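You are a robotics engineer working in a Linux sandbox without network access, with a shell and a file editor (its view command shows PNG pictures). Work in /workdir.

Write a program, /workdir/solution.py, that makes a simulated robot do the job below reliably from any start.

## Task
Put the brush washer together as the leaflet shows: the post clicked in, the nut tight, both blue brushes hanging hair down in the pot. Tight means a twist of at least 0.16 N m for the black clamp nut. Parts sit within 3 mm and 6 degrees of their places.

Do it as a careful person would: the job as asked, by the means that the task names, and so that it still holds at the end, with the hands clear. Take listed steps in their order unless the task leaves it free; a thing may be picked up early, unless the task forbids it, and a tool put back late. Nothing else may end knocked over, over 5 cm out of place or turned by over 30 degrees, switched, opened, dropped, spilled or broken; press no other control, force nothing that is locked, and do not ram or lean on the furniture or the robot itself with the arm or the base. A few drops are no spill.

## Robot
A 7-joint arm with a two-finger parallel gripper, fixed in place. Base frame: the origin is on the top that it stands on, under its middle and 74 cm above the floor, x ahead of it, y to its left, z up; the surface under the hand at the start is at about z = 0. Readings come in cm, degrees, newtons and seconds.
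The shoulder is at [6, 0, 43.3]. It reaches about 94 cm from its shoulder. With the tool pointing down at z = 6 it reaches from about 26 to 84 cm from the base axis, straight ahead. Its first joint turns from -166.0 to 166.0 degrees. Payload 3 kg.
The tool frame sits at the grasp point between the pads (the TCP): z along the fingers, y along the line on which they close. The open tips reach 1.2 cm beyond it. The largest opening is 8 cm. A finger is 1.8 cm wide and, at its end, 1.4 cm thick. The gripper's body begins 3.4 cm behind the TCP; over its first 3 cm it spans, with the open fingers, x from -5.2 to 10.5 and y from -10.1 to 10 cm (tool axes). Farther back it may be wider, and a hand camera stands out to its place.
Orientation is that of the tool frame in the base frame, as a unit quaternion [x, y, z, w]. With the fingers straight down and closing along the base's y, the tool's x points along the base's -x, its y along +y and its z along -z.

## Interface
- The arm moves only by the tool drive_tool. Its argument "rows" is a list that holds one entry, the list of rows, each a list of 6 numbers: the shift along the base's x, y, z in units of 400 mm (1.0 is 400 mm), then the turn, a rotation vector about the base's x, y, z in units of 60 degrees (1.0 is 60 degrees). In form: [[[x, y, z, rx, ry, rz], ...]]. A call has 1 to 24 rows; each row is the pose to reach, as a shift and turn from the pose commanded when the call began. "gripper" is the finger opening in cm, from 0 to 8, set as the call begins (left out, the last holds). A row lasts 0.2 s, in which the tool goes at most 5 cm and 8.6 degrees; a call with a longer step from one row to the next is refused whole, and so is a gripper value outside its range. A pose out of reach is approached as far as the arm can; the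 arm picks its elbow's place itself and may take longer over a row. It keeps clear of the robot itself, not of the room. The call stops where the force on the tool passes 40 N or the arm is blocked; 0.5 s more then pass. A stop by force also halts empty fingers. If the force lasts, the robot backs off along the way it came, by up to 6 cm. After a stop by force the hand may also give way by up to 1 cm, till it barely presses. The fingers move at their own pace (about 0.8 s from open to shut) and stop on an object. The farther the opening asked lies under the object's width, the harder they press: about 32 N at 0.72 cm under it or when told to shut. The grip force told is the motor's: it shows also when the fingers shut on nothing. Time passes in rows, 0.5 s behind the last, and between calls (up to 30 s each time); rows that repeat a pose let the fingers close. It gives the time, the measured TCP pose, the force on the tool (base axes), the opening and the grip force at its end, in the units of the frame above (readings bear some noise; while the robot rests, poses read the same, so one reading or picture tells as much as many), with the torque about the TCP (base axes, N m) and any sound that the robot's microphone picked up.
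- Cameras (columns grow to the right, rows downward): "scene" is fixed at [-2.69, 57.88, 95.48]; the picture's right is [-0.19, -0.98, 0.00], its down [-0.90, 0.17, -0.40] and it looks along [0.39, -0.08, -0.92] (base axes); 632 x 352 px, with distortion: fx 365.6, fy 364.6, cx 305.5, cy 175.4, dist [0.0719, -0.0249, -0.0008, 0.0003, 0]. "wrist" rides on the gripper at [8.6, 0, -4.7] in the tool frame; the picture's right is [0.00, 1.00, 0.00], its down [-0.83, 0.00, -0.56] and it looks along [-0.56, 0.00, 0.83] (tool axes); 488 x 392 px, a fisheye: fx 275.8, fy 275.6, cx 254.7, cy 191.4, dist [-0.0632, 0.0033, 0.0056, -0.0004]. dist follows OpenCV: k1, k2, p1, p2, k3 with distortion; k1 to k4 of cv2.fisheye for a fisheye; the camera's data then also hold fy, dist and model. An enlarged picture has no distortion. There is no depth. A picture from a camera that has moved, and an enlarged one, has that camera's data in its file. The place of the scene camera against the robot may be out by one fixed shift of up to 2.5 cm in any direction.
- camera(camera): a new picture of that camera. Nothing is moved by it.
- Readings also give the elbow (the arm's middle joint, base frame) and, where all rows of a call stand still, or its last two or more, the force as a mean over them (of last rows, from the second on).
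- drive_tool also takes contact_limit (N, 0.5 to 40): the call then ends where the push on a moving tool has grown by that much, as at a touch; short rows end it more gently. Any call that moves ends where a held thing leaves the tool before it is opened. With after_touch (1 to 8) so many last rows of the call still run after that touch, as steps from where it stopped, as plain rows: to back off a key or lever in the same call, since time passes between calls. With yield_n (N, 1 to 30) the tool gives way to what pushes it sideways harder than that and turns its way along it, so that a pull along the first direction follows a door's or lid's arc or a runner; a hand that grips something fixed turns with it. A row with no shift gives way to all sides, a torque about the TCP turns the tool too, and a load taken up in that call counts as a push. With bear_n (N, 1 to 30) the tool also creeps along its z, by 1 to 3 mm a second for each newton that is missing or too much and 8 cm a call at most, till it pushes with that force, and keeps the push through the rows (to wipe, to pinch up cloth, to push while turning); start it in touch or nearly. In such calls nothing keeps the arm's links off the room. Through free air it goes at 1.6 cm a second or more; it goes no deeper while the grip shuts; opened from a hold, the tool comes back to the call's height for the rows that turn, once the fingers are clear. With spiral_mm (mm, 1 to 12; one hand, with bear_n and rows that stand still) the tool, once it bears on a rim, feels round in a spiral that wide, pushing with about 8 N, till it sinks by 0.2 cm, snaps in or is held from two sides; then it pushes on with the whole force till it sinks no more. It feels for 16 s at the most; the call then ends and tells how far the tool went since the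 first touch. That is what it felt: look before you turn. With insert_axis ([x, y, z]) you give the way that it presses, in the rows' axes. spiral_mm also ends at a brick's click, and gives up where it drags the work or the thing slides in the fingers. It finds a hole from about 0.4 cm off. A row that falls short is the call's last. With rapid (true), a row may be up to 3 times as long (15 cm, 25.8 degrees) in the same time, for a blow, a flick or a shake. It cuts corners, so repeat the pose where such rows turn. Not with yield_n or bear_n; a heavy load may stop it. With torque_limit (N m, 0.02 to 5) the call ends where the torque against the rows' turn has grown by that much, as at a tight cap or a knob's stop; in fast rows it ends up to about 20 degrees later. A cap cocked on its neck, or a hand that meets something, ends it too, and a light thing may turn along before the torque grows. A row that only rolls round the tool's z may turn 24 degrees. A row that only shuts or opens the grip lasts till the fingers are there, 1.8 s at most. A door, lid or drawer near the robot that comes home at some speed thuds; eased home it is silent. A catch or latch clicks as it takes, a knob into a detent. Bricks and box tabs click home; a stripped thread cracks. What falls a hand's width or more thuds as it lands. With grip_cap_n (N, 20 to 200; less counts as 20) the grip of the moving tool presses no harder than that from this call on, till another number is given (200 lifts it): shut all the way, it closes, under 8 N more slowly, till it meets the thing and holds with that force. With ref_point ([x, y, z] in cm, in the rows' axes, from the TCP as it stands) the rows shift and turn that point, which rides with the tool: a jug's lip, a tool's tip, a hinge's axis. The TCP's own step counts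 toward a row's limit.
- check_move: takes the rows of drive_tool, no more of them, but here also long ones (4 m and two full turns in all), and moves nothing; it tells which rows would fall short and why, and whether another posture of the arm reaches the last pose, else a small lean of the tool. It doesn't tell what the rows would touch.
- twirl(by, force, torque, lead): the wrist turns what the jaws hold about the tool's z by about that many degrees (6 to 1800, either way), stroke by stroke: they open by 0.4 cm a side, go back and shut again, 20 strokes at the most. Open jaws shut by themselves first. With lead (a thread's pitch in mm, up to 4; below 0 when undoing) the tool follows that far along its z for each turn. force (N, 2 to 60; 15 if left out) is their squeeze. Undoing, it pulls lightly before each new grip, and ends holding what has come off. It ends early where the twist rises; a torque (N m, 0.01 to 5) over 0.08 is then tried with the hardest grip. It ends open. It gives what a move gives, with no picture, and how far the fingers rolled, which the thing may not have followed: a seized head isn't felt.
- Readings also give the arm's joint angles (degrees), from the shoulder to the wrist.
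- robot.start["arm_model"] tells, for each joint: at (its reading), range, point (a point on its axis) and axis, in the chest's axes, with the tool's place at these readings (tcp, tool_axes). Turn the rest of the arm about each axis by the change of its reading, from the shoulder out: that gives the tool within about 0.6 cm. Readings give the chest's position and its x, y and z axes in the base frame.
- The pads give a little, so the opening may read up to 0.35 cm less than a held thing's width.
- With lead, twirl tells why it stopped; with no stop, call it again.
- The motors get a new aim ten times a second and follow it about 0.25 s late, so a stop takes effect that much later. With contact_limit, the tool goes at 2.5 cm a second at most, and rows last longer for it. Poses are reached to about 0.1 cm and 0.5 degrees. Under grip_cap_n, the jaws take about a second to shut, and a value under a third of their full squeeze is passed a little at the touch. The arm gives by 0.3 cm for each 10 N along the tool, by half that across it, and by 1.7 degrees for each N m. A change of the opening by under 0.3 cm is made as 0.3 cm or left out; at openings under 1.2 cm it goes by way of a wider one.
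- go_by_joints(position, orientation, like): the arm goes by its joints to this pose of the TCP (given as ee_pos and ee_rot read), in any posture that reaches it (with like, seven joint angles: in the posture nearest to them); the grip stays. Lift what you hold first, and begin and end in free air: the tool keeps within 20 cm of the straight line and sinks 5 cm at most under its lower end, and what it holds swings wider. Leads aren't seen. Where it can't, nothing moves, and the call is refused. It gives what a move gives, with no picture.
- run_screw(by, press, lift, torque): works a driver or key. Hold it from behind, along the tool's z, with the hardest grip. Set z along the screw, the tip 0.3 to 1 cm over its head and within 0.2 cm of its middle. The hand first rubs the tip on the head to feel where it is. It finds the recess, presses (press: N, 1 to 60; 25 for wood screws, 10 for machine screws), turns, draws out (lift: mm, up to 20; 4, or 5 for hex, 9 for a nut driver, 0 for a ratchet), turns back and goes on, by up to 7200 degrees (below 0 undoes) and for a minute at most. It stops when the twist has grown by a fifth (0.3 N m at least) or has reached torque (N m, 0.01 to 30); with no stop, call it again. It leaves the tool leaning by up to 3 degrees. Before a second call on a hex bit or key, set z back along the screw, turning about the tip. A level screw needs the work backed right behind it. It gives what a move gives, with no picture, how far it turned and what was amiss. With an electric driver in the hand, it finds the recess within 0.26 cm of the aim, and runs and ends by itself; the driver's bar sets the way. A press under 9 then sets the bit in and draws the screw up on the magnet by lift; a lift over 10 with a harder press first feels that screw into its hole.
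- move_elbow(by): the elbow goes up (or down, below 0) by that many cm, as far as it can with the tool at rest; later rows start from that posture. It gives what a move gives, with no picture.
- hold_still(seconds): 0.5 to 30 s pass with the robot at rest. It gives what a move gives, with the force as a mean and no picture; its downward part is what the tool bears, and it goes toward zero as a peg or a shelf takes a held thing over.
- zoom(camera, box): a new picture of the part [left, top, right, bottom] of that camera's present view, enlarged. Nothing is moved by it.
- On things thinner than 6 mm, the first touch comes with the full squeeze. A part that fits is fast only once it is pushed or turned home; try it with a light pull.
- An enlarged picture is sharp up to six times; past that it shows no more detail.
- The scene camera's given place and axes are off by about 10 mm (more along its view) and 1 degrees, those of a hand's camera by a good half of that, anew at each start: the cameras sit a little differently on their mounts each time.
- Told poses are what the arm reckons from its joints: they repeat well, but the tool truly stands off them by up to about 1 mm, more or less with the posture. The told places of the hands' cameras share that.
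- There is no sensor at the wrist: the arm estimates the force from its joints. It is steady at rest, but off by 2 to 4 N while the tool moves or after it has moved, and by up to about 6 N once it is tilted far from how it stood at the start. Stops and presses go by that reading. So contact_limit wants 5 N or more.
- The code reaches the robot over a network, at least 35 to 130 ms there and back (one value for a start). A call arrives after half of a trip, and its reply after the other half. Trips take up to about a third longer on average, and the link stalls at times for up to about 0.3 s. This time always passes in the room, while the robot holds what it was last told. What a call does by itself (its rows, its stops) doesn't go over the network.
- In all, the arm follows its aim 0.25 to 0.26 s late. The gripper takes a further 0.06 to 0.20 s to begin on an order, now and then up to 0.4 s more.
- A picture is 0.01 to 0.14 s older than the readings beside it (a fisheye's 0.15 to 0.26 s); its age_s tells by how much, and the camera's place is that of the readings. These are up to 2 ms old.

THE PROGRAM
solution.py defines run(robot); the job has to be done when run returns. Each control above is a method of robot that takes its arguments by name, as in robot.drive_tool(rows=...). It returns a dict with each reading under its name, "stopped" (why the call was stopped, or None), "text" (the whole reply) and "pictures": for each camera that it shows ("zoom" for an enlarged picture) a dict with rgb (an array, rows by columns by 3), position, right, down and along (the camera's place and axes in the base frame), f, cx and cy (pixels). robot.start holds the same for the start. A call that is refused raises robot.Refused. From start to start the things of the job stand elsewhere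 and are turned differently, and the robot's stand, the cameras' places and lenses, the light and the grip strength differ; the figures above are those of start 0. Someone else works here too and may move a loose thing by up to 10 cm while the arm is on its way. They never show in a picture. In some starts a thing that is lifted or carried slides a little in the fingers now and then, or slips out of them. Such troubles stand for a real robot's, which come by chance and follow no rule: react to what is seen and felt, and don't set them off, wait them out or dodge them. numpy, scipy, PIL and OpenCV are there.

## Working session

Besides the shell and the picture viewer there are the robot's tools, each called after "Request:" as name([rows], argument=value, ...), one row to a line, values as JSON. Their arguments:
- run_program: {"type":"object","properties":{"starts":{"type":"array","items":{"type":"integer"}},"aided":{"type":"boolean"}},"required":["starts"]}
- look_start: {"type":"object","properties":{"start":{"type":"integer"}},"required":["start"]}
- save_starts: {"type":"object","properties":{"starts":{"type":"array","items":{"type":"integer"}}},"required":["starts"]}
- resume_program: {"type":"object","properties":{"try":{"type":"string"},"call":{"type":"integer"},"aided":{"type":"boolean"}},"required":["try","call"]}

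Start 0 reads:
clock: 0.0
ee_pos: [46.87, 12.52, 30.06]
ee_rot: [0.0, 1.0, 0.0, 0.0]
wrist_force: [0.0, 0.0, 0.0]
moment: [0.0, 0.0, 0.0]
width: 7.99
gripper_force: 0.1
joint angles: [14.6, -8.2, 2.5, 149.9, 0.6, 38.3, 16.6]
elbow: [9.41, 1.29, 75.81]
chest position: [0.02, 0.01, 43.3]
chest axes: [[1.0, 0.0004, 0.0], [-0.0004, 1.0, 0.0], [0.0, 0.0, 1.0]]
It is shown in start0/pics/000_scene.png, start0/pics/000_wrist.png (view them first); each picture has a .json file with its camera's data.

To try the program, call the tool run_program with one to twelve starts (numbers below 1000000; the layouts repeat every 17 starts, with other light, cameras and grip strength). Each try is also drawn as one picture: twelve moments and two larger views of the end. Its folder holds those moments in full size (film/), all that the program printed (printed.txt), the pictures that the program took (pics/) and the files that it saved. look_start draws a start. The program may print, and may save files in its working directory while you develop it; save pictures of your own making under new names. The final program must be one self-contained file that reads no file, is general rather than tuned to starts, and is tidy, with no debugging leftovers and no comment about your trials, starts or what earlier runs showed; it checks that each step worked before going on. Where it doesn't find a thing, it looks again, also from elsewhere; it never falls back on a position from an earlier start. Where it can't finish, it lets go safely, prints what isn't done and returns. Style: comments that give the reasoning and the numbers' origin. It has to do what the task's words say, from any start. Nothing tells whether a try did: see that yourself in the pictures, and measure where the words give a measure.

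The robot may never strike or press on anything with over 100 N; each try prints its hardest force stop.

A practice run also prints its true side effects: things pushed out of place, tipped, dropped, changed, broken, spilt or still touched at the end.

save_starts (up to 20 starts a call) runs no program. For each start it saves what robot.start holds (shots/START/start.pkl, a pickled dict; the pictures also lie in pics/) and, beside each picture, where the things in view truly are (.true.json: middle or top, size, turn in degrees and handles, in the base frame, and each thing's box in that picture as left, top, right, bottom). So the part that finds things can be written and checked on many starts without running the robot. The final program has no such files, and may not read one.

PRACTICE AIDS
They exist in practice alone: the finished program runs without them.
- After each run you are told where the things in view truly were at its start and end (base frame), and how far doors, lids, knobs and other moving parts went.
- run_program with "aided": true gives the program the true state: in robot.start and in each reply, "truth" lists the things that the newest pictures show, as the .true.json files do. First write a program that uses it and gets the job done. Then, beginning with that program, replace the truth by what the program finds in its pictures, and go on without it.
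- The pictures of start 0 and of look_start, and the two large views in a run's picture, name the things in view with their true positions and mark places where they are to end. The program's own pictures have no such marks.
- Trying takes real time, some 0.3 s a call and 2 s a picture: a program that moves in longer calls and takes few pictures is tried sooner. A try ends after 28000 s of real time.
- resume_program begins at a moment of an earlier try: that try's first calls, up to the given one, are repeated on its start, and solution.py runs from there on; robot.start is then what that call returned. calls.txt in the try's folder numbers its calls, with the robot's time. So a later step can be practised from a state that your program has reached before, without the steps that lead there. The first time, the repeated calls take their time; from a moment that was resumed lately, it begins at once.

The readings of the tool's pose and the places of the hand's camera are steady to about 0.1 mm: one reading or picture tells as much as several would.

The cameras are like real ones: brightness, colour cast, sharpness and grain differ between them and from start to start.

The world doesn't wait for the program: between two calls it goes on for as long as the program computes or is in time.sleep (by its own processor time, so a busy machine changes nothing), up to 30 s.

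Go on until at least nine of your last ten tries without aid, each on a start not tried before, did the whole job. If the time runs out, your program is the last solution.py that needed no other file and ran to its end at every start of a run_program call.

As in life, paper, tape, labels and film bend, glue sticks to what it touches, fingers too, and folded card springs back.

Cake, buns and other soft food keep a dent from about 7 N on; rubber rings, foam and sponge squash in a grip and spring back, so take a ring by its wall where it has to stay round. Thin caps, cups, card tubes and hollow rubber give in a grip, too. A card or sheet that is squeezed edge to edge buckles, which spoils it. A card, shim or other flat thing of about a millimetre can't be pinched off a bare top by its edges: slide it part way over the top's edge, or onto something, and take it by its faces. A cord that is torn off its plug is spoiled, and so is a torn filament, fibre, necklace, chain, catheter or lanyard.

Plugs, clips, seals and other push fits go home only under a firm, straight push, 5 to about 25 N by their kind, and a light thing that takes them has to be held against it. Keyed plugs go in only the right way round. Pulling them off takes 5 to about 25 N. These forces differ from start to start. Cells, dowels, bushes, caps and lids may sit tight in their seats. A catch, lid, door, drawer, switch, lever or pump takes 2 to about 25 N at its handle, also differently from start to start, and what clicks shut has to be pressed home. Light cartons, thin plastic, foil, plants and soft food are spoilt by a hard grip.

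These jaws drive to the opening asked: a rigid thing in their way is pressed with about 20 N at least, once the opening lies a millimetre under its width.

```bash
cd /workdir; ls -laR . | head -50; cat start0/pics/*.json; nproc; python3 -V
```

```text
.:
total 16
drwxr-xr-x  4 agent agent 4096 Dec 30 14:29 .
drwxr-xr-x 22 root  root  4096 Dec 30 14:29 ..
drwxr-xr-x  2 agent agent 4096 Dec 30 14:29 pics
drwxr-xr-x  3 agent agent 4096 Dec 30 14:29 start0

./pics:
total 8
drwxr-xr-x 2 agent agent 4096 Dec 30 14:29 .
drwxr-xr-x 4 agent agent 4096 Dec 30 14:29 ..

./start0:
total 12
drwxr-xr-x 3 agent agent 4096 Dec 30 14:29 .
drwxr-xr-x 4 agent agent 4096 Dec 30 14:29 ..
drwxr-xr-x 2 agent agent 4096 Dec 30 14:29 pics

./start0/pics:
total 584
drwxr-xr-x 2 agent agent   4096 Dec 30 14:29 .
drwxr-xr-x 3 agent agent   4096 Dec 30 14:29 ..
-rw-r--r-- 1 agent agent    275 Jan  1  1970 000_scene.json
-rw-r--r-- 1 agent agent 345178 Jan  1  1970 000_scene.png
-rw-r--r-- 1 agent agent    267 Jan  1  1970 000_wrist.json
-rw-r--r-- 1 agent agent 230585 Jan  1  1970 000_wrist.png
{"position": [-2.69, 57.88, 95.48], "right": [-0.1903, -0.9817, 0.0], "down": [-0.9014, 0.1747, -0.3961], "along": [0.3889, -0.0754, -0.9182], "f": 365.6, "cx": 305.5, "cy": 175.4, "fy": 364.6, "dist": [0.0719, -0.0249, -0.0008, 0.0003, 0], "model": "radial", "age_s": 0.041}{"position": [38.18, 12.53, 34.74], "right": [-0.0007, 1.0, -0.0], "down": [0.8275, 0.0007, 0.5615], "along": [0.5615, 0.0004, -0.8275], "f": 275.8, "cx": 254.7, "cy": 191.4, "fy": 275.6, "dist": [-0.0632, 0.0033, 0.0056, -0.0004], "model": "fisheye", "age_s": 0.231}2
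Python 3.13.15
```

View /workdir/start0/pics/000_scene.png

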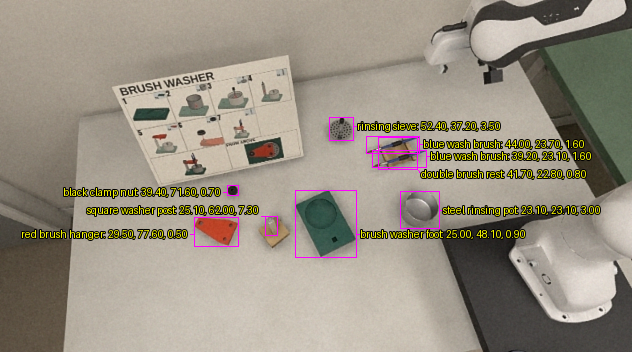

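View /workdir/start0/pics/000_wrist.png

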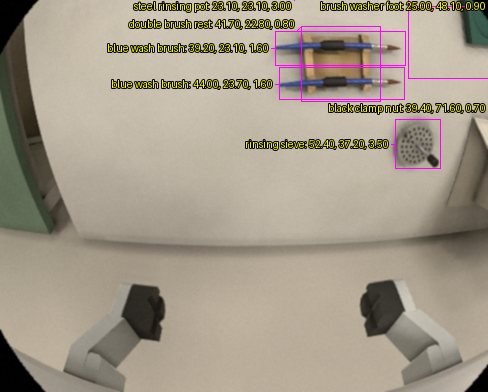

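```bash
cd /workdir; cat > solution.py <<'E'
import pickle
def run(robot):
    s=robot.start
    print({k:v for k,v in s.items() if k!='pictures'})
    r=robot.zoom(camera="scene", box=[105,50,310,190])
    print(r['text'])
    print({k:v for k,v in r['pictures']['zoom'].items() if k!='rgb'})
    for b in ([110,70,215,135],[200,55,305,120],[120,115,225,185],[210,105,310,175],[185,175,290,255],[280,180,370,265],[320,105,440,175],[385,180,455,240]):
        r=robot.zoom(camera="scene", box=b)
E
```

```text
(no output)
```

Request:
run_program(starts=[0], aided=true)

```text
start 0: the program ran to its end; ended at 1 s after 9 calls; force stops 0; side effects: none; picture: runs/001_start0/film.png
truly, at the start (base frame, cm): brush washer foot middle [25.0, 48.1, 0.9], turned 15.0 degrees; steel rinsing pot middle [23.1, 23.1, 3.0], turned -81.0 degrees; rinsing sieve middle [52.4, 37.2, 3.5], turned -28.0 degrees; red brush hanger middle [29.5, 77.6, 0.5], turned -120.0 degrees; blue wash brush middle [39.2, 23.1, 1.6], turned 7.0 degrees; blue wash brush middle [44.0, 23.7, 1.6], turned 7.0 degrees; square washer post middle [25.1, 62.0, 7.3], turned -62.0 degrees; black clamp nut middle [39.4, 71.6, 0.7], turned -122.0 degrees; double brush rest middle [41.7, 22.8, 0.8], turned -83.0 degrees
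truly, at the end (base frame, cm): brush washer foot middle [25.0, 48.1, 0.9], turned 15.0 degrees; steel rinsing pot middle [23.1, 23.1, 3.0], turned -81.0 degrees; rinsing sieve middle [52.4, 37.2, 3.5], turned -28.0 degrees; red brush hanger middle [29.5, 77.6, 0.5], turned -120.0 degrees; blue wash brush middle [39.2, 23.1, 1.6], turned 7.0 degrees; blue wash brush middle [44.0, 23.7, 1.6], turned 7.0 degrees; square washer post middle [25.1, 62.0, 7.3], turned -62.0 degrees; black clamp nut middle [39.4, 71.6, 0.7], turned -122.0 degrees; double brush rest middle [41.7, 22.8, 0.8], turned -83.0 degrees
.0, 0.0, 0.0], 'moment': [0.0, 0.0, 0.0], 'width': 7.99, 'gripper_force': 0.1, 'joint angles': [14.6, -8.2, 2.5, 149.9, 0.6, 38.3, 16.6], 'elbow': [9.41, 1.29, 75.81], 'chest position': [0.02, 0.01, 43.3], 'chest axes': [[1.0, 0.0004, 0.0], [-0.0004, 1.0, 0.0], [0.0, 0.0, 1.0]], 'truth': [{'name': 'brush washer foot', 'centre': [25.0, 48.1, 0.9], 'size': [15.6, 10.4, 1.8], 'yaw': 15.0, 'tilt': 0, 'foot_top_z': [0.0, 1.8]}, {'name': 'steel rinsing pot', 'centre': [23.1, 23.1, 3.0], 'size': [8.4, 8.4, 6.0], 'yaw': -81.0, 'tilt': 0, 'foot_top_z': [0.0, 6.0]}, {'name': 'rinsing sieve', 'centre': [52.4, 37.2, 3.5], 'size': [7.2, 7.2, 7.0], 'yaw': -28.0, 'tilt': 0, 'foot_top_z': [0.0, 7.0]}, {'name': 'red brush hanger', 'centre': [29.5, 77.6, 0.5], 'size': [10.7, 6.4, 1.0], 'yaw': -120.0, 'tilt': 0, 'foot_top_z': [0.0, 1.0]}, {'name': 'blue wash brush', 'centre': [39.2, 23.1, 1.6], 'size': [1.4, 1.4, 16.8], 'yaw': 7.0, 'tilt': 90, 'foot_top_z': [0.9, 2.3]}, {'name': 'blue wash brush', 'centre': [44.0, 23.7, 1.6], 'size': [1.4, 1.4, 16.8], 'yaw': 7.0, 'tilt': 90, 'foot_top_z': [0.9, 2.3]}, {'name': 'square washer post', 'centre': [25.1, 62.0, 7.3], 'size': [1.6, 1.6, 13.4],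 'yaw': -62.0, 'tilt': 0, 'foot_top_z': [0.6, 14.0]}, {'name': 'black clamp nut', 'centre': [39.4, 71.6, 0.7], 'size': [2.8, 2.8, 1.3], 'yaw': -122.0, 'tilt': 0, 'foot_top_z': [0.0, 1.3]}, {'name': 'double brush rest', 'centre': [41.7, 22.8, 0.8], 'size': [8.6, 7.8, 1.6], 'yaw': -83.0, 'tilt': 0, 'foot_top_z': [0.0, 1.6]}], 'arm_model': {'at': [14.58, -8.21, 2.48, 149.87, 0.58, 38.34, 16.57], 'range': [[-164.0, 164.0], [-99.0, 99.0], [-164.0, 164.0], [6.0, 174.0], [-164.0, 164.0], [-33.0, 179.0], [-209.0, 119.0]], 'point': [[6.0, 0.0, 0.0], [6.0, 0.0, 0.0], [1.63, -1.14, 31.28], [9.44, 1.26, 32.46], [38.44, 9.99, 7.45], [38.44, 9.99, 7.45], [46.88, 12.5, -3.25]], 'axis': [[0.0, 0.0, 1.0], [-0.2518, 0.9678, 0.0], [-0.1382, -0.036, 0.9898], [-0.2929, 0.9561, -0.0062], [0.5945, 0.1771, -0.7844], [-0.2854, 0.9584, 0.0001], [-0.0001, 0.0001, -1.0]], 'slides': [False, False, False, False, False, False, False], 'tcp': [46.88, 12.5, -13.25], 'tool_axes': [[-1.0, -0.0002, 0.0001], [-0.0003, 1.0, 0.0001], [-0.0001, 0.0001, -1.0]]}}
2.52 times; it has an f, cx and cy of its own
{'position': array([-2.69, 57.88, 95.48]), 'right': array([-0.1903, -0.9817,  0.    ]), 'down': array([-0.9014,  0.1747, -0.3961]), 'along': array([ 0.3889, -0.0754, -0.9182]), 'f': 922.0, 'cx': 558.5, 'cy': 314.1, 'age_s': 0.034}
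```

Request:
save_starts(starts=[0,1,2,3,4,5,6,7,8,9,10,11,12,13,14,15,16])

```text
shots/0: start.pkl, pics/000_scene.true.json, pics/000_wrist.true.json
shots/1: start.pkl, pics/000_scene.true.json, pics/000_wrist.true.json
shots/2: start.pkl, pics/000_scene.true.json, pics/000_wrist.true.json
shots/3: start.pkl, pics/000_scene.true.json, pics/000_wrist.true.json
shots/4: start.pkl, pics/000_scene.true.json, pics/000_wrist.true.json
shots/5: start.pkl, pics/000_scene.true.json, pics/000_wrist.true.json
shots/6: start.pkl, pics/000_scene.true.json, pics/000_wrist.true.json
shots/7: start.pkl, pics/000_scene.true.json, pics/000_wrist.true.json
shots/8: start.pkl, pics/000_scene.true.json, pics/000_wrist.true.json
shots/9: start.pkl, pics/000_scene.true.json, pics/000_wrist.true.json
shots/10: start.pkl, pics/000_scene.true.json, pics/000_wrist.true.json
shots/11: start.pkl, pics/000_scene.true.json, pics/000_wrist.true.json
start 12: the simulator could not run this start; take another
shots/13: start.pkl, pics/000_scene.true.json, pics/000_wrist.true.json
shots/14: start.pkl, pics/000_scene.true.json, pics/000_wrist.true.json
shots/15: start.pkl, pics/000_scene.true.json, pics/000_wrist.true.json
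shots/16: start.pkl, pics/000_scene.true.json, pics/000_wrist.true.json
```

```bash
cd /workdir; ls -R runs/001_start0; cat runs/001_start0/calls.txt; cat shots/0/pics/000_scene.true.json; head -c 1500 runs/001_start0/printed.txt
```

```text
runs/001_start0:
calls.txt
film
film.png
pics
printed.txt
solution.py

runs/001_start0/film:
00_0s.png
01_0s.png
02_0s.png
03_0s.png
04_0s.png
05_0s.png
06_1s.png
07_1s.png
08_1s.png
09_1s.png
10_1s.png
11_1s.png

runs/001_start0/pics:
000_scene.json
000_scene.png
000_wrist.json
000_wrist.png
001_zoom.json
001_zoom.png
002_zoom.json
002_zoom.png
003_zoom.json
003_zoom.png
004_zoom.json
004_zoom.png
005_zoom.json
005_zoom.png
006_zoom.json
006_zoom.png
007_zoom.json
007_zoom.png
008_zoom.json
008_zoom.png
009_zoom.json
009_zoom.png
1 0.1 s zoom
2 0.2 s zoom
3 0.2 s zoom
4 0.3 s zoom
5 0.4 s zoom
6 0.5 s zoom
7 0.6 s zoom
8 0.7 s zoom
9 0.8 s zoom
{"time_s": 0.0, "things": [{"name": "brush washer foot", "centre": [25.0, 48.1, 0.9], "size": [15.6, 10.4, 1.8], "yaw": 15.0, "tilt": 0, "foot_top_z": [0.0, 1.8], "box": [295, 190, 356, 257]}, {"name": "steel rinsing pot", "centre": [23.1, 23.1, 3.0], "size": [8.4, 8.4, 6.0], "yaw": -81.0, "tilt": 0, "foot_top_z": [0.0, 6.0], "box": [400, 191, 439, 228]}, {"name": "rinsing sieve", "centre": [52.4, 37.2, 3.5], "size": [7.2, 7.2, 7.0], "yaw": -28.0, "tilt": 0, "foot_top_z": [0.0, 7.0], "box": [329, 117, 353, 140]}, {"name": "red brush hanger", "centre": [29.5, 77.6, 0.5], "size": [10.7, 6.4, 1.0], "yaw": -120.0, "tilt": 0, "foot_top_z": [0.0, 1.0], "box": [194, 217, 238, 246]}, {"name": "blue wash brush", "centre": [39.2, 23.1, 1.6], "size": [1.4, 1.4, 16.8], "yaw": 7.0, "tilt": 90, "foot_top_z": [0.9, 2.3], "box": [372, 150, 426, 167]}, {"name": "blue wash brush", "centre": [44.0, 23.7, 1.6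], "size": [1.4, 1.4, 16.8], "yaw": 7.0, "tilt": 90, "foot_top_z": [0.9, 2.3], "box": [366, 136, 419, 153]}, {"name": "square washer post", "centre": [25.1, 62.0, 7.3], "size": [1.6, 1.6, 13.4], "yaw": -62.0, "tilt": 0, "foot_top_z": [0.6, 14.0], "box": [265, 216, 277, 235]}, {"name": "black clamp nut", "centre": [39.4, 71.6, 0.7], "size": [2.8, 2.8, 1.3], "yaw": -122.0, "tilt": 0, "foot_top_z": [0.0, 1.3], "box": [227, 185, 238, 195]}, {"name": "double brush rest", "centre": [41.7, 22.8, 0.8], "size": [8.6, 7.8, 1.6], "yaw": -83.0, "tilt": 0, "foot_top_z": [0.0, 1.6], "box": [378, 137, 417, 169]}]}{'stopped': None, 'text': 'clock: 0.0\nee_pos: [46.87, 12.52, 30.06]\nee_rot: [0.0, 1.0, 0.0, 0.0]\nwrist_force: [0.0, 0.0, 0.0]\nmoment: [0.0, 0.0, 0.0]\nwidth: 7.99\ngripper_force: 0.1\njoint angles: [14.6, -8.2, 2.5, 149.9, 0.6, 38.3, 16.6]\nelbow: [9.41, 1.29, 75.81]\nchest position: [0.02, 0.01, 43.3]\nchest axes: [[1.0, 0.0004, 0.0], [-0.0004, 1.0, 0.0], [0.0, 0.0, 1.0]]', 'clock': 0.0, 'ee_pos': [46.87, 12.52, 30.06], 'ee_rot': [0.0, 1.0, 0.0, 0.0], 'wrist_force': [0.0, 0.0, 0.0], 'moment': [0.0, 0.0, 0.0], 'width': 7.99, 'gripper_force': 0.1, 'joint angles': [14.6, -8.2, 2.5, 149.9, 0.6, 38.3, 16.6], 'elbow': [9.41, 1.29, 75.81], 'chest position': [0.02, 0.01, 43.3], 'chest axes': [[1.0, 0.0004, 0.0], [-0.0004, 1.0, 0.0], [0.0, 0.0, 1.0]], 'truth': [{'name': 'brush washer foot', 'centre': [25.0, 48.1, 0.9], 'size': [15.6, 10.4, 1.8], 'yaw': 15.0, 'tilt': 0, 'foot_top_z': [0.0, 1.8]}, {'name': 'steel rinsing pot', 'centre': [23.1, 23.1, 3.0], 'size': [8.4, 8.4, 6.0], 'yaw': -81.0, 'tilt': 0, 'foot_top_z': [0.0, 6.0]}, {'name': 'rinsing sieve', 'centre': [52.4, 37.2, 3.5], 'size': [7.2, 7.2, 7.0], 'yaw': -28.0, 'tilt': 0, 'foot_top_z': [0.0, 7.0]}, {'name': 'red brush hanger',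 'centre': [29.5, 77.6, 0.5], 'size': [10.7, 6.4, 1.0], 'yaw': -120.0, 'tilt': 0, 'foot_top_z': [0.0, 1.0]}, {'name': 'blue wash brush', 'centre': [39.2, 23.1, 1.6], 'size': [1.4, 1.4, 16.8], 'yaw': 7.0, 'tilt': 90, 'foot_top_z': [0.9, 2.3]}, {'name': 'blue wash brush', 'centre': [44.0, 23.7, 1.6],
```

View /workdir/runs/001_start0/pics/001_zoom.png

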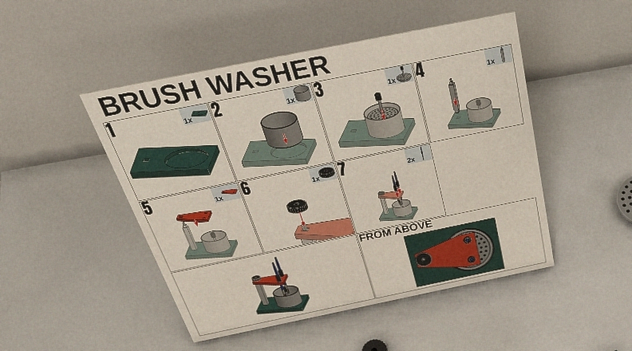

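View /workdir/runs/001_start0/film.png

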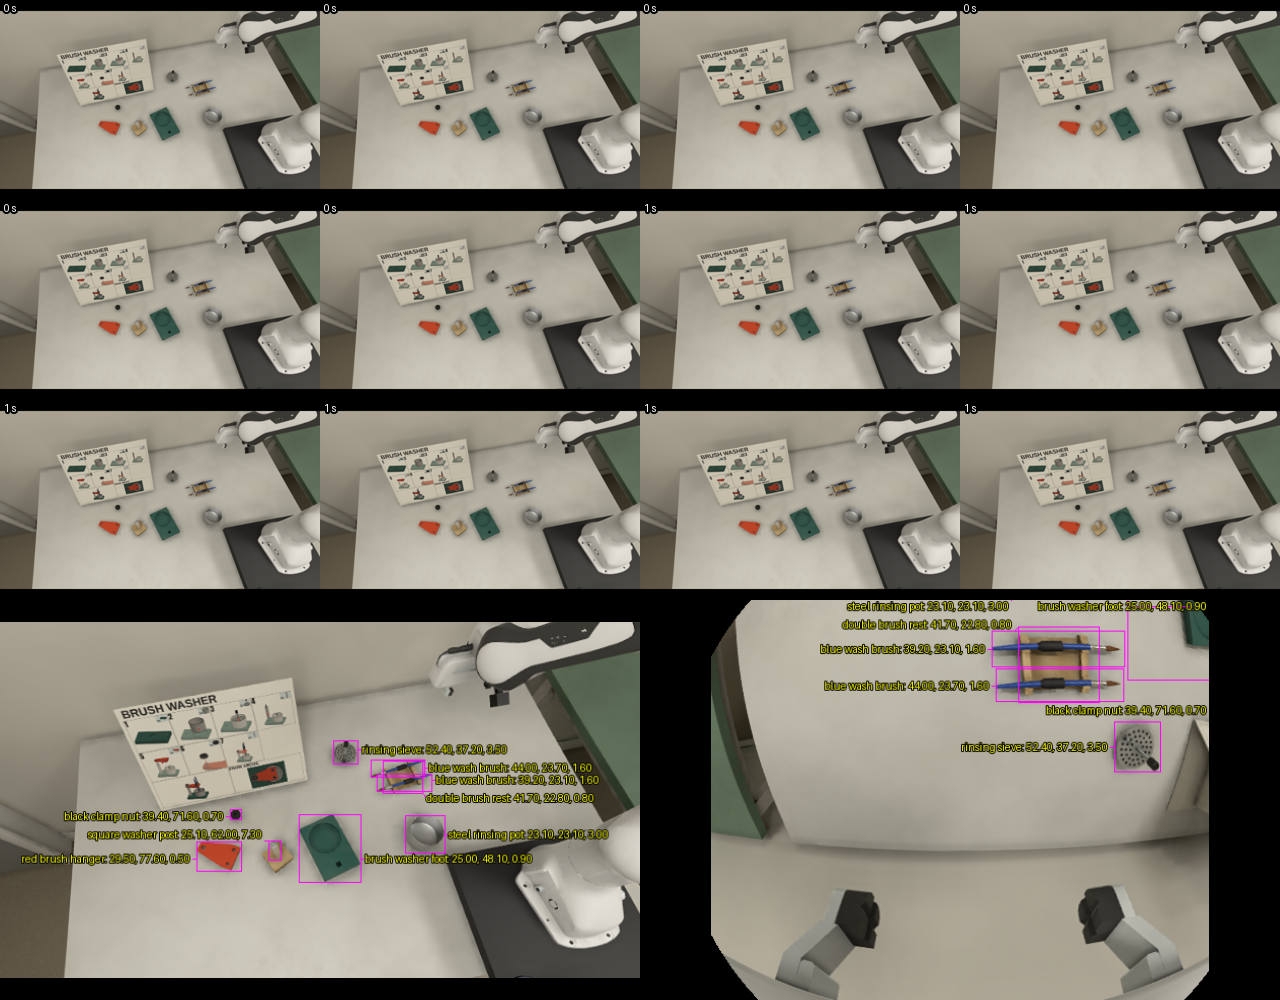

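```bash
cd /workdir; mkdir -p tmp; cat > mont.py <<'E'
import sys
from PIL import Image
def mont(fs,out,cols=2,scale=1.0):
    ims=[Image.open(f).convert('RGB') for f in fs]
    ims=[i.resize((int(i.width*scale),int(i.height*scale)),Image.LANCZOS) for i in ims]
    w=max(i.width for i in ims);h=max(i.height for i in ims)
    rows=(len(ims)+cols-1)//cols
    M=Image.new('RGB',(w*cols,h*rows))
    for k,i in enumerate(ims): M.paste(i,((k%cols)*w,(k//cols)*h))
    M.save(out)
if __name__=='__main__':
    mont(sys.argv[4:],sys.argv[1],int(sys.argv[2]),float(sys.argv[3]))
E
python3 mont.py tmp/a.png 2 1 runs/001_start0/pics/00[2-5]_zoom.png;python3 mont.py tmp/b.png 2 1 runs/001_start0/pics/00[6-9]_zoom.png
```

```text
(no output)
```

View /workdir/tmp/a.png

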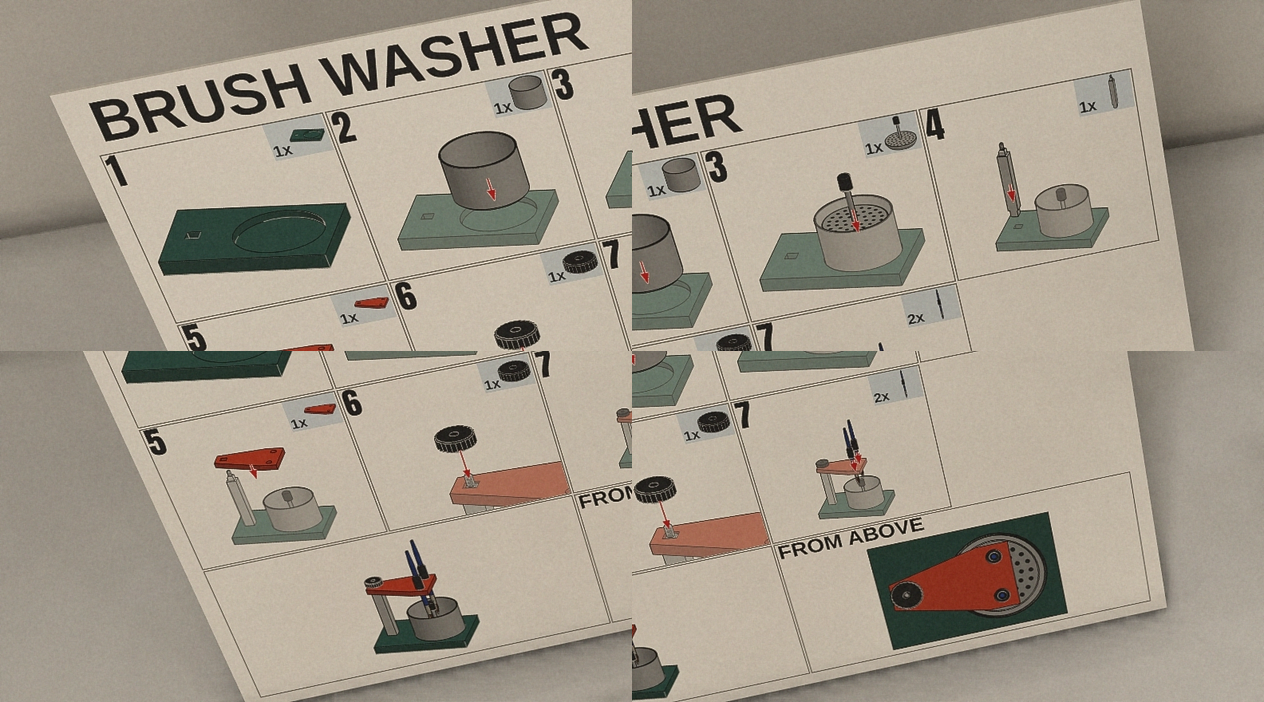

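View /workdir/tmp/b.png

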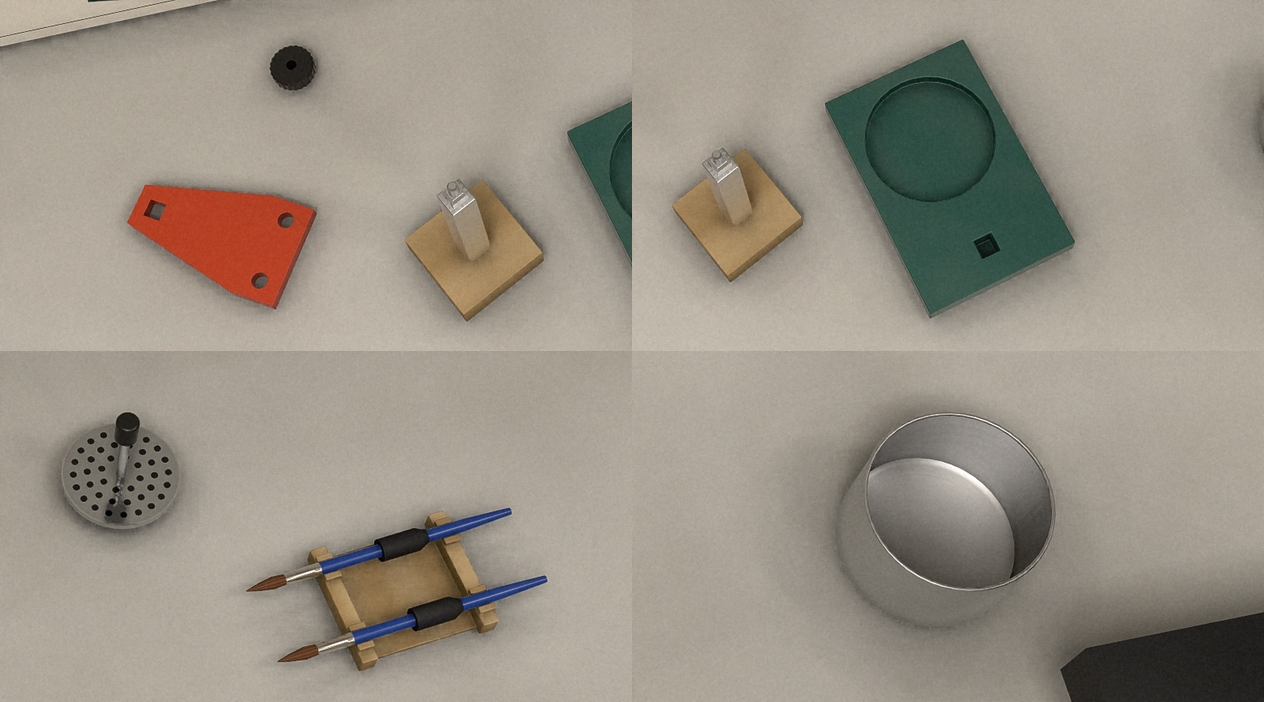

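```bash
cd /workdir; python3 mont.py tmp/a.png 3 1 $(for i in 1 2 3 4 5 6 7 8 9; do echo shots/$i/pics/000_scene.png; done); python3 mont.py tmp/b.png 3 1 $(for i in 10 11 13 14 15 16 0; do echo shots/$i/pics/000_scene.png; done)
python3 - <<'E'
import pickle,json
for i in range(17):
    try: s=pickle.load(open(f'shots/{i}/start.pkl','rb'))
    except: continue
    t=json.load(open(f'shots/{i}/pics/000_scene.true.json'))['things']
    print(i,s['ee_pos'],s['ee_rot'],s['pictures']['scene']['position'],s['pictures']['scene']['along'],s['pictures']['scene']['f'],s['pictures']['wrist']['f'],s['pictures']['wrist']['position'], s['chest position'])
    for x in t: print('   ',x['name'],x['centre'],x['size'],x['yaw'],x['tilt'])
E
```

```text
0 [46.87, 12.52, 30.06] [0.0, 1.0, 0.0, 0.0] [-2.69 57.88 95.48] [ 0.3889 -0.0754 -0.9182] 365.6 275.8 [38.18 12.53 34.74] [0.02, 0.01, 43.3]
    brush washer foot [25.0, 48.1, 0.9] [15.6, 10.4, 1.8] 15.0 0
    steel rinsing pot [23.1, 23.1, 3.0] [8.4, 8.4, 6.0] -81.0 0
    rinsing sieve [52.4, 37.2, 3.5] [7.2, 7.2, 7.0] -28.0 0
    red brush hanger [29.5, 77.6, 0.5] [10.7, 6.4, 1.0] -120.0 0
    blue wash brush [39.2, 23.1, 1.6] [1.4, 1.4, 16.8] 7.0 90
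    blue wash brush [44.0, 23.7, 1.6] [1.4, 1.4, 16.8] 7.0 90
    square washer post [25.1, 62.0, 7.3] [1.6, 1.6, 13.4] -62.0 0
    black clamp nut [39.4, 71.6, 0.7] [2.8, 2.8, 1.3] -122.0 0
    double brush rest [41.7, 22.8, 0.8] [8.6, 7.8, 1.6] -83.0 0
1 [40.93, 25.54, 26.13] [0.001, 1.0, 0.0, -0.001] [  3.13  53.48 100.11] [ 0.2003 -0.058  -0.978 ] 418.1 275.8 [32.46 25.61 30.8 ] [-0.02, 0.01, 43.27]
    brush washer foot [19.9, 51.2, 0.9] [15.6, 10.4, 1.8] -47.0 0
    steel rinsing pot [21.5, 33.5, 3.0] [8.4, 8.4, 6.0] -10.0 0
    rinsing sieve [26.9, 22.1, 3.5] [7.2, 7.2, 7.0] -123.0 0
    red brush hanger [14.8, 79.9, 0.5] [10.7, 6.4, 1.0] -98.0 0
    blue wash brush [36.8, 27.8, 1.6] [1.4, 1.4, 16.8] 0.0 90
    blue wash brush [41.6, 27.8, 1.6] [1.4, 1.4, 16.8] 0.0 90
    square washer post [23.2, 68.0, 7.3] [1.6, 1.6, 13.4] -117.0 0
    black clamp nut [31.9, 69.6, 0.7] [2.8, 2.8, 1.3] 61.0 0
    double brush rest [39.2, 27.2, 0.8] [8.6, 7.8, 1.6] -90.0 0
2 [30.35, 42.07, 30.14] [0.0, 1.0, 0.0, 0.0] [102.05  66.85  44.51] [-0.8959 -0.2013 -0.3961] 469.1 275.8 [21.91 42.09 34.8 ] [0.01, -0.01, 43.3]
    brush washer foot [19.4, 47.7, 0.9] [15.6, 10.4, 1.8] 38.0 0
    steel rinsing pot [38.8, 45.2, 3.0] [8.4, 8.4, 6.0] 27.0 0
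    rinsing sieve [44.6, 73.1, 3.5] [7.2, 7.2, 7.0] 58.0 0
    red brush hanger [-11.5, 36.5, 0.5] [10.7, 6.4, 1.0] 20.0 0
    blue wash brush [18.7, 65.6, 1.6] [1.4, 1.4, 16.8] 115.0 90
    blue wash brush [16.7, 70.0, 1.6] [1.4, 1.4, 16.8] 115.0 90
    square washer post [10.3, 36.0, 7.3] [1.6, 1.6, 13.4] 16.0 0
    black clamp nut [12.2, 54.1, 0.7] [2.8, 2.8, 1.3] -77.0 0
    small peg block [10.3, 36.0, 1.0] [6.0, 6.0, 2.0] 16.0 0
    double brush rest [18.2, 68.1, 0.8] [8.6, 7.8, 1.6] 25.0 0
3 [46.25, 3.6, 32.71] [0.001, 1.0, 0.0, 0.0] [ 37.27  30.87 100.39] [ 0.2213  0.003  -0.9752] 329.5 275.8 [37.61  3.51 37.4 ] [-0.0, -0.02, 43.31]
    brush washer foot [49.6, 30.4, 0.9] [15.6, 10.4, 1.8] -78.0 0
    steel rinsing pot [37.9, 20.6, 3.0] [8.4, 8.4, 6.0] -143.0 0
    rinsing sieve [64.7, 9.4, 3.5] [7.2, 7.2, 7.0] 25.0 0
    red brush hanger [77.7, 44.1, 0.5] [10.7, 6.4, 1.0] -125.0 0
    blue wash brush [44.8, 7.5, 1.6] [1.4, 1.4, 16.8] -78.0 90
    blue wash brush [45.8, 2.8, 1.6] [1.4, 1.4, 16.8] -78.0 90
    square washer post [59.7, 40.6, 7.3] [1.6, 1.6, 13.4] -147.0 0
    black clamp nut [67.6, 20.5, 0.7] [2.8, 2.8, 1.3] -107.0 0
    double brush rest [44.7, 5.0, 0.8] [8.6, 7.8, 1.6] -168.0 0
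4 [35.65, 32.91, 32.04] [0.0, 1.0, 0.0, 0.0] [-26.24  61.25 131.54] [ 0.3441 -0.025  -0.9386] 469.1 275.8 [27.15 32.95 36.71] [0.0, -0.01, 43.3]
    brush washer foot [9.0, 50.5, 0.9] [15.6, 10.4, 1.8] 22.0 0
    steel rinsing pot [18.3, 24.9, 3.0] [8.4, 8.4, 6.0] 1.0 0
    rinsing sieve [27.7, 44.2, 3.5] [7.2, 7.2, 7.0] -176.0 0
    red brush hanger [30.7, 77.5, 0.5] [10.7, 6.4, 1.0] -88.0 0
    blue wash brush [42.6, 43.2, 1.6] [1.4, 1.4, 16.8] -31.0 90
    blue wash brush [46.7, 40.7, 1.6] [1.4, 1.4, 16.8] -31.0 90
    square washer post [23.5, 56.7, 7.3] [1.6, 1.6, 13.4] -92.0 0
    black clamp nut [31.5, 66.1, 0.7] [2.8, 2.8, 1.3] 164.0 0
    double brush rest [44.3, 41.5, 0.8] [8.6, 7.8, 1.6] -121.0 0
    small peg block [23.5, 56.7, 1.0] [6.0, 6.0, 2.0] -92.0 0
5 [46.74, -13.04, 26.02] [0.0, 1.0, 0.0, 0.0] [ 75.45 135.88  89.38] [-0.1772 -0.8191 -0.5455] 469.1 275.8 [ 38.11 -13.14  30.71] [0.0, -0.02, 43.31]
    brush washer foot [48.1, 22.4, 0.9] [15.6, 10.4, 1.8] -139.0 0
    steel rinsing pot [30.7, 17.1, 3.0] [8.4, 8.4, 6.0] 61.0 0
    rinsing sieve [49.5, -10.6, 3.5] [7.2, 7.2, 7.0] 56.0 0
    red brush hanger [64.0, 35.6, 0.5] [10.7, 6.4, 1.0] -145.0 0
    blue wash brush [35.7, 3.2, 1.6] [1.4, 1.4, 16.8] -27.0 90
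    blue wash brush [39.9, 1.0, 1.6] [1.4, 1.4, 16.8] -27.0 90
    square washer post [39.6, 35.2, 7.3] [1.6, 1.6, 13.4] -142.0 0
    black clamp nut [61.5, 15.9, 0.7] [2.8, 2.8, 1.3] 106.0 0
    double brush rest [37.5, 1.6, 0.8] [8.6, 7.8, 1.6] -118.0 0
6 [14.05, 52.92, 26.55] [0.0, 1.0, 0.0, 0.0] [ 59.78  24.45 105.01] [-0.3404  0.2102 -0.9165] 404.5 275.8 [ 5.4  53.01 31.23] [0.01, 0.01, 43.29]
    brush washer foot [21.0, 46.1, 0.9] [15.6, 10.4, 1.8] 45.0 0
    steel rinsing pot [37.3, 42.1, 3.0] [8.4, 8.4, 6.0] -48.0 0
    rinsing sieve [44.9, 53.9, 3.5] [7.2, 7.2, 7.0] 90.0 0
    red brush hanger [2.1, 33.9, 0.5] [10.7, 6.4, 1.0] 3.0 0
    blue wash brush [35.3, 69.8, 1.6] [1.4, 1.4, 16.8] 97.0 90
    blue wash brush [34.7, 74.5, 1.6] [1.4, 1.4, 16.8] 97.0 90
    square washer post [28.9, 28.2, 7.3] [1.6, 1.6, 13.4] 83.0 0
    black clamp nut [8.2, 50.4, 0.7] [2.8, 2.8, 1.3] 105.0 0
    leaflet [-16.8, 51.4, 13.3] [42.0, 19.3, 26.5] 34.0 0
    small peg block [28.9, 28.2, 1.0] [6.0, 6.0, 2.0] 83.0 0
    double brush rest [35.6, 72.2, 0.8] [8.6, 7.8, 1.6] 7.0 0
7 [19.38, 36.2, 27.41] [-0.001, 1.0, 0.0, 0.0] [ 93.22 -44.36 104.78] [-0.3528  0.569  -0.7429] 469.1 275.8 [10.89 36.24 32.08] [0.0, -0.0, 43.29]
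    brush washer foot [71.3, 16.4, 0.9] [15.6, 10.4, 1.8] -82.0 0
    steel rinsing pot [55.6, 53.5, 3.0] [8.4, 8.4, 6.0] 89.0 0
    rinsing sieve [56.6, 18.7, 3.5] [7.2, 7.2, 7.0] 159.0 0
    red brush hanger [31.0, 20.4, 0.5] [10.7, 6.4, 1.0] 13.0 0
    blue wash brush [72.5, 35.4, 1.6] [1.4, 1.4, 16.8] 97.0 90
    blue wash brush [71.9, 40.1, 1.6] [1.4, 1.4, 16.8] 97.0 90
    square washer post [43.7, 27.2, 7.3] [1.6, 1.6, 13.4] -14.0 0
    black clamp nut [50.8, 35.2, 0.7] [2.8, 2.8, 1.3] 153.0 0
    leaflet [14.5, 44.6, 13.3] [42.0, 19.3, 26.5] -12.0 0
    small peg block [43.7, 27.2, 1.0] [6.0, 6.0, 2.0] -14.0 0
8 [45.32, 17.35, 31.62] [-0.001, 1.0, 0.0, 0.001] [ 4.47 54.29 96.41] [ 0.2576 -0.0398 -0.9654] 281.5 275.8 [36.79 17.26 36.3 ] [0.02, -0.0, 43.31]
    brush washer foot [29.3, 51.1, 0.9] [15.6, 10.4, 1.8] -166.0 0
    steel rinsing pot [6.4, 46.6, 3.0] [8.4, 8.4, 6.0] -93.0 0
    rinsing sieve [55.6, 35.0, 3.5] [7.2, 7.2, 7.0] 65.0 0
    red brush hanger [35.3, 73.3, 0.5] [10.7, 6.4, 1.0] -106.0 0
    blue wash brush [29.4, 30.0, 1.6] [1.4, 1.4, 16.8] 21.0 90
    blue wash brush [33.9, 31.7, 1.6] [1.4, 1.4, 16.8] 21.0 90
    square washer post [17.5, 66.8, 7.3] [1.6, 1.6, 13.4] -83.0 0
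    black clamp nut [13.7, 56.4, 0.7] [2.8, 2.8, 1.3] -100.0 0
    double brush rest [31.9, 30.3, 0.8] [8.6, 7.8, 1.6] -69.0 0
9 [34.39, 36.24, 27.43] [0.001, 1.0, 0.0, 0.0] [ 42.42 -17.13 102.63] [ 0.1073  0.3692 -0.9231] 469.1 275.8 [25.9  36.26 32.12] [-0.0, 0.0, 43.31]
    brush washer foot [49.2, 23.9, 0.9] [15.6, 10.4, 1.8] -7.0 0
    steel rinsing pot [64.1, 4.7, 3.0] [8.4, 8.4, 6.0] -165.0 0
    rinsing sieve [81.9, 7.0, 3.5] [7.2, 7.2, 7.0] -5.0 0
    red brush hanger [18.8, 24.4, 0.5] [10.7, 6.4, 1.0] -32.0 0
    blue wash brush [66.5, 36.1, 1.6] [1.4, 1.4, 16.8] 69.0 90
    blue wash brush [68.2, 40.5, 1.6] [1.4, 1.4, 16.8] 69.0 90
    square washer post [32.9, 19.4, 7.3] [1.6, 1.6, 13.4] -21.0 0
    black clamp nut [34.5, 11.1, 0.7] [2.8, 2.8, 1.3] -174.0 0
    leaflet [22.4, 46.8, 13.3] [42.0, 19.3, 26.5] -1.0 0
    small peg block [32.9, 19.4, 1.0] [6.0, 6.0, 2.0] -21.0 0
    double brush rest [67.9, 38.1, 0.8] [8.6, 7.8, 1.6] -21.0 0
10 [50.78, 23.5, 31.9] [0.001, 1.0, 0.0, -0.001] [-18.1   60.69 104.71] [ 0.3583  0.0057 -0.9336] 325.8 275.8 [42.19 23.6  36.58] [0.0, -0.01, 43.3]
    brush washer foot [20.4, 47.3, 0.9] [15.6, 10.4, 1.8] 162.0 0
    steel rinsing pot [7.1, 31.8, 3.0] [8.4, 8.4, 6.0] -73.0 0
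    rinsing sieve [41.7, 32.3, 3.5] [7.2, 7.2, 7.0] -136.0 0
    red brush hanger [5.2, 76.0, 0.5] [10.7, 6.4, 1.0] -63.0 0
    blue wash brush [24.4, 27.8, 1.6] [1.4, 1.4, 16.8] -24.0 90
    blue wash brush [28.8, 25.9, 1.6] [1.4, 1.4, 16.8] -24.0 90
    square washer post [3.0, 62.4, 7.3] [1.6, 1.6, 13.4] -117.0 0
    black clamp nut [16.2, 61.1, 0.7] [2.8, 2.8, 1.3] -178.0 0
    double brush rest [26.3, 26.3, 0.8] [8.6, 7.8, 1.6] -114.0 0
11 [43.61, -21.09, 27.68] [0.0, 1.0, 0.0, 0.0] [34.27 39.91 99.2 ] [ 0.2047 -0.1686 -0.9642] 419.2 275.8 [ 34.97 -21.03  32.34] [-0.0, -0.0, 43.3]
    brush washer foot [52.1, 17.9, 0.9] [15.6, 10.4, 1.8] 82.0 0
    steel rinsing pot [29.7, 9.4, 3.0] [8.4, 8.4, 6.0] 115.0 0
    rinsing sieve [45.3, 2.1, 3.5] [7.2, 7.2, 7.0] -107.0 0
    red brush hanger [77.0, 28.0, 0.5] [10.7, 6.4, 1.0] -151.0 0
    blue wash brush [48.9, -9.2, 1.6] [1.4, 1.4, 16.8] -21.0 90
    blue wash brush [53.4, -10.9, 1.6] [1.4, 1.4, 16.8] -21.0 90
    square washer post [59.0, 34.1, 7.3] [1.6, 1.6, 13.4] -162.0 0
    black clamp nut [72.8, 39.0, 0.7] [2.8, 2.8, 1.3] 46.0 0
    double brush rest [50.9, -10.6, 0.8] [8.6, 7.8, 1.6] -111.0 0
13 [-3.47, 40.95, 31.45] [0.001, 1.0, 0.001, 0.0] [-15.2  132.23  62.76] [ 0.302  -0.7826 -0.5443] 469.1 275.8 [-11.99  40.98  36.13] [0.02, 0.0, 43.29]
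    brush washer foot [13.8, 49.8, 0.9] [15.6, 10.4, 1.8] 94.0 0
    steel rinsing pot [15.9, 31.7, 3.0] [8.4, 8.4, 6.0] -89.0 0
    rinsing sieve [-0.5, 39.9, 3.5] [7.2, 7.2, 7.0] 155.0 0
    red brush hanger [1.5, 74.7, 0.5] [10.7, 6.4, 1.0] -85.0 0
    blue wash brush [34.6, 36.2, 1.6] [1.4, 1.4, 16.8] 36.0 90
    blue wash brush [38.5, 39.1, 1.6] [1.4, 1.4, 16.8] 36.0 90
    square washer post [6.4, 64.3, 7.3] [1.6, 1.6, 13.4] -84.0 0
    black clamp nut [25.4, 67.2, 0.7] [2.8, 2.8, 1.3] -55.0 0
    small peg block [6.4, 64.3, 1.0] [6.0, 6.0, 2.0] -84.0 0
14 [47.39, -10.43, 35.28] [0.0, 1.0, 0.0, 0.0] [119.45  46.1   95.15] [-0.5348 -0.5234 -0.6633] 469.1 275.8 [ 38.84 -10.52  39.96] [-0.01, 0.02, 43.31]
    brush washer foot [46.8, -25.2, 0.9] [15.6, 10.4, 1.8] -159.0 0
    steel rinsing pot [28.2, -10.7, 3.0] [8.4, 8.4, 6.0] -41.0 0
    rinsing sieve [24.8, -24.6, 3.5] [7.2, 7.2, 7.0] 159.0 0
    red brush hanger [74.6, -21.8, 0.5] [10.7, 6.4, 1.0] -155.0 0
    blue wash brush [20.4, -34.6, 1.6] [1.4, 1.4, 16.8] -75.0 90
    blue wash brush [21.7, -39.2, 1.6] [1.4, 1.4, 16.8] -75.0 90
    square washer post [50.0, -9.2, 7.3] [1.6, 1.6, 13.4] 161.0 0
    black clamp nut [61.1, -35.7, 0.7] [2.8, 2.8, 1.3] -71.0 0
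    small peg block [50.0, -9.2, 1.0] [6.0, 6.0, 2.0] 161.0 0
15 [54.46, -12.94, 24.83] [0.001, 1.0, 0.0, 0.0] [ 63.63 -11.93 104.09] [-0.0754  0.2427 -0.9672] 320.2 275.8 [ 45.81 -12.99  29.51] [-0.0, -0.01, 43.3]
    brush washer foot [48.8, 16.3, 0.9] [15.6, 10.4, 1.8] 100.0 0
    steel rinsing pot [51.5, -2.2, 3.0] [8.4, 8.4, 6.0] 23.0 0
    rinsing sieve [78.3, 6.2, 3.5] [7.2, 7.2, 7.0] -18.0 0
    red brush hanger [19.8, 8.4, 0.5] [10.7, 6.4, 1.0] -1.0 0
    blue wash brush [73.9, 22.9, 1.6] [1.4, 1.4, 16.8] 90.0 90
    blue wash brush [73.9, 27.7, 1.6] [1.4, 1.4, 16.8] 90.0 90
    square washer post [35.9, 12.6, 7.3] [1.6, 1.6, 13.4] 17.0 0
    black clamp nut [61.3, 26.3, 0.7] [2.8, 2.8, 1.3] -79.0 0
    small peg block [35.9, 12.6, 1.0] [6.0, 6.0, 2.0] 17.0 0
16 [42.08, -15.87, 29.56] [0.001, 1.0, 0.0, 0.0] [ 74.49  -8.43 107.44] [-0.1781  0.3216 -0.93  ] 349.0 275.8 [ 33.42 -15.79  34.26] [-0.02, 0.01, 43.29]
    brush washer foot [55.5, 22.2, 0.9] [15.6, 10.4, 1.8] 97.0 0
    steel rinsing pot [54.1, 41.5, 3.0] [8.4, 8.4, 6.0] 26.0 0
    rinsing sieve [87.6, 23.1, 3.5] [7.2, 7.2, 7.0] 155.0 0
    red brush hanger [30.4, 37.8, 0.5] [10.7, 6.4, 1.0] -37.0 0
    blue wash brush [70.9, 35.1, 1.6] [1.4, 1.4, 16.8] 90.0 90
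    blue wash brush [70.9, 39.9, 1.6] [1.4, 1.4, 16.8] 90.0 90
    square washer post [39.3, 19.9, 7.3] [1.6, 1.6, 13.4] -35.0 0
    black clamp nut [30.1, 13.9, 0.7] [2.8, 2.8, 1.3] -50.0 0
```

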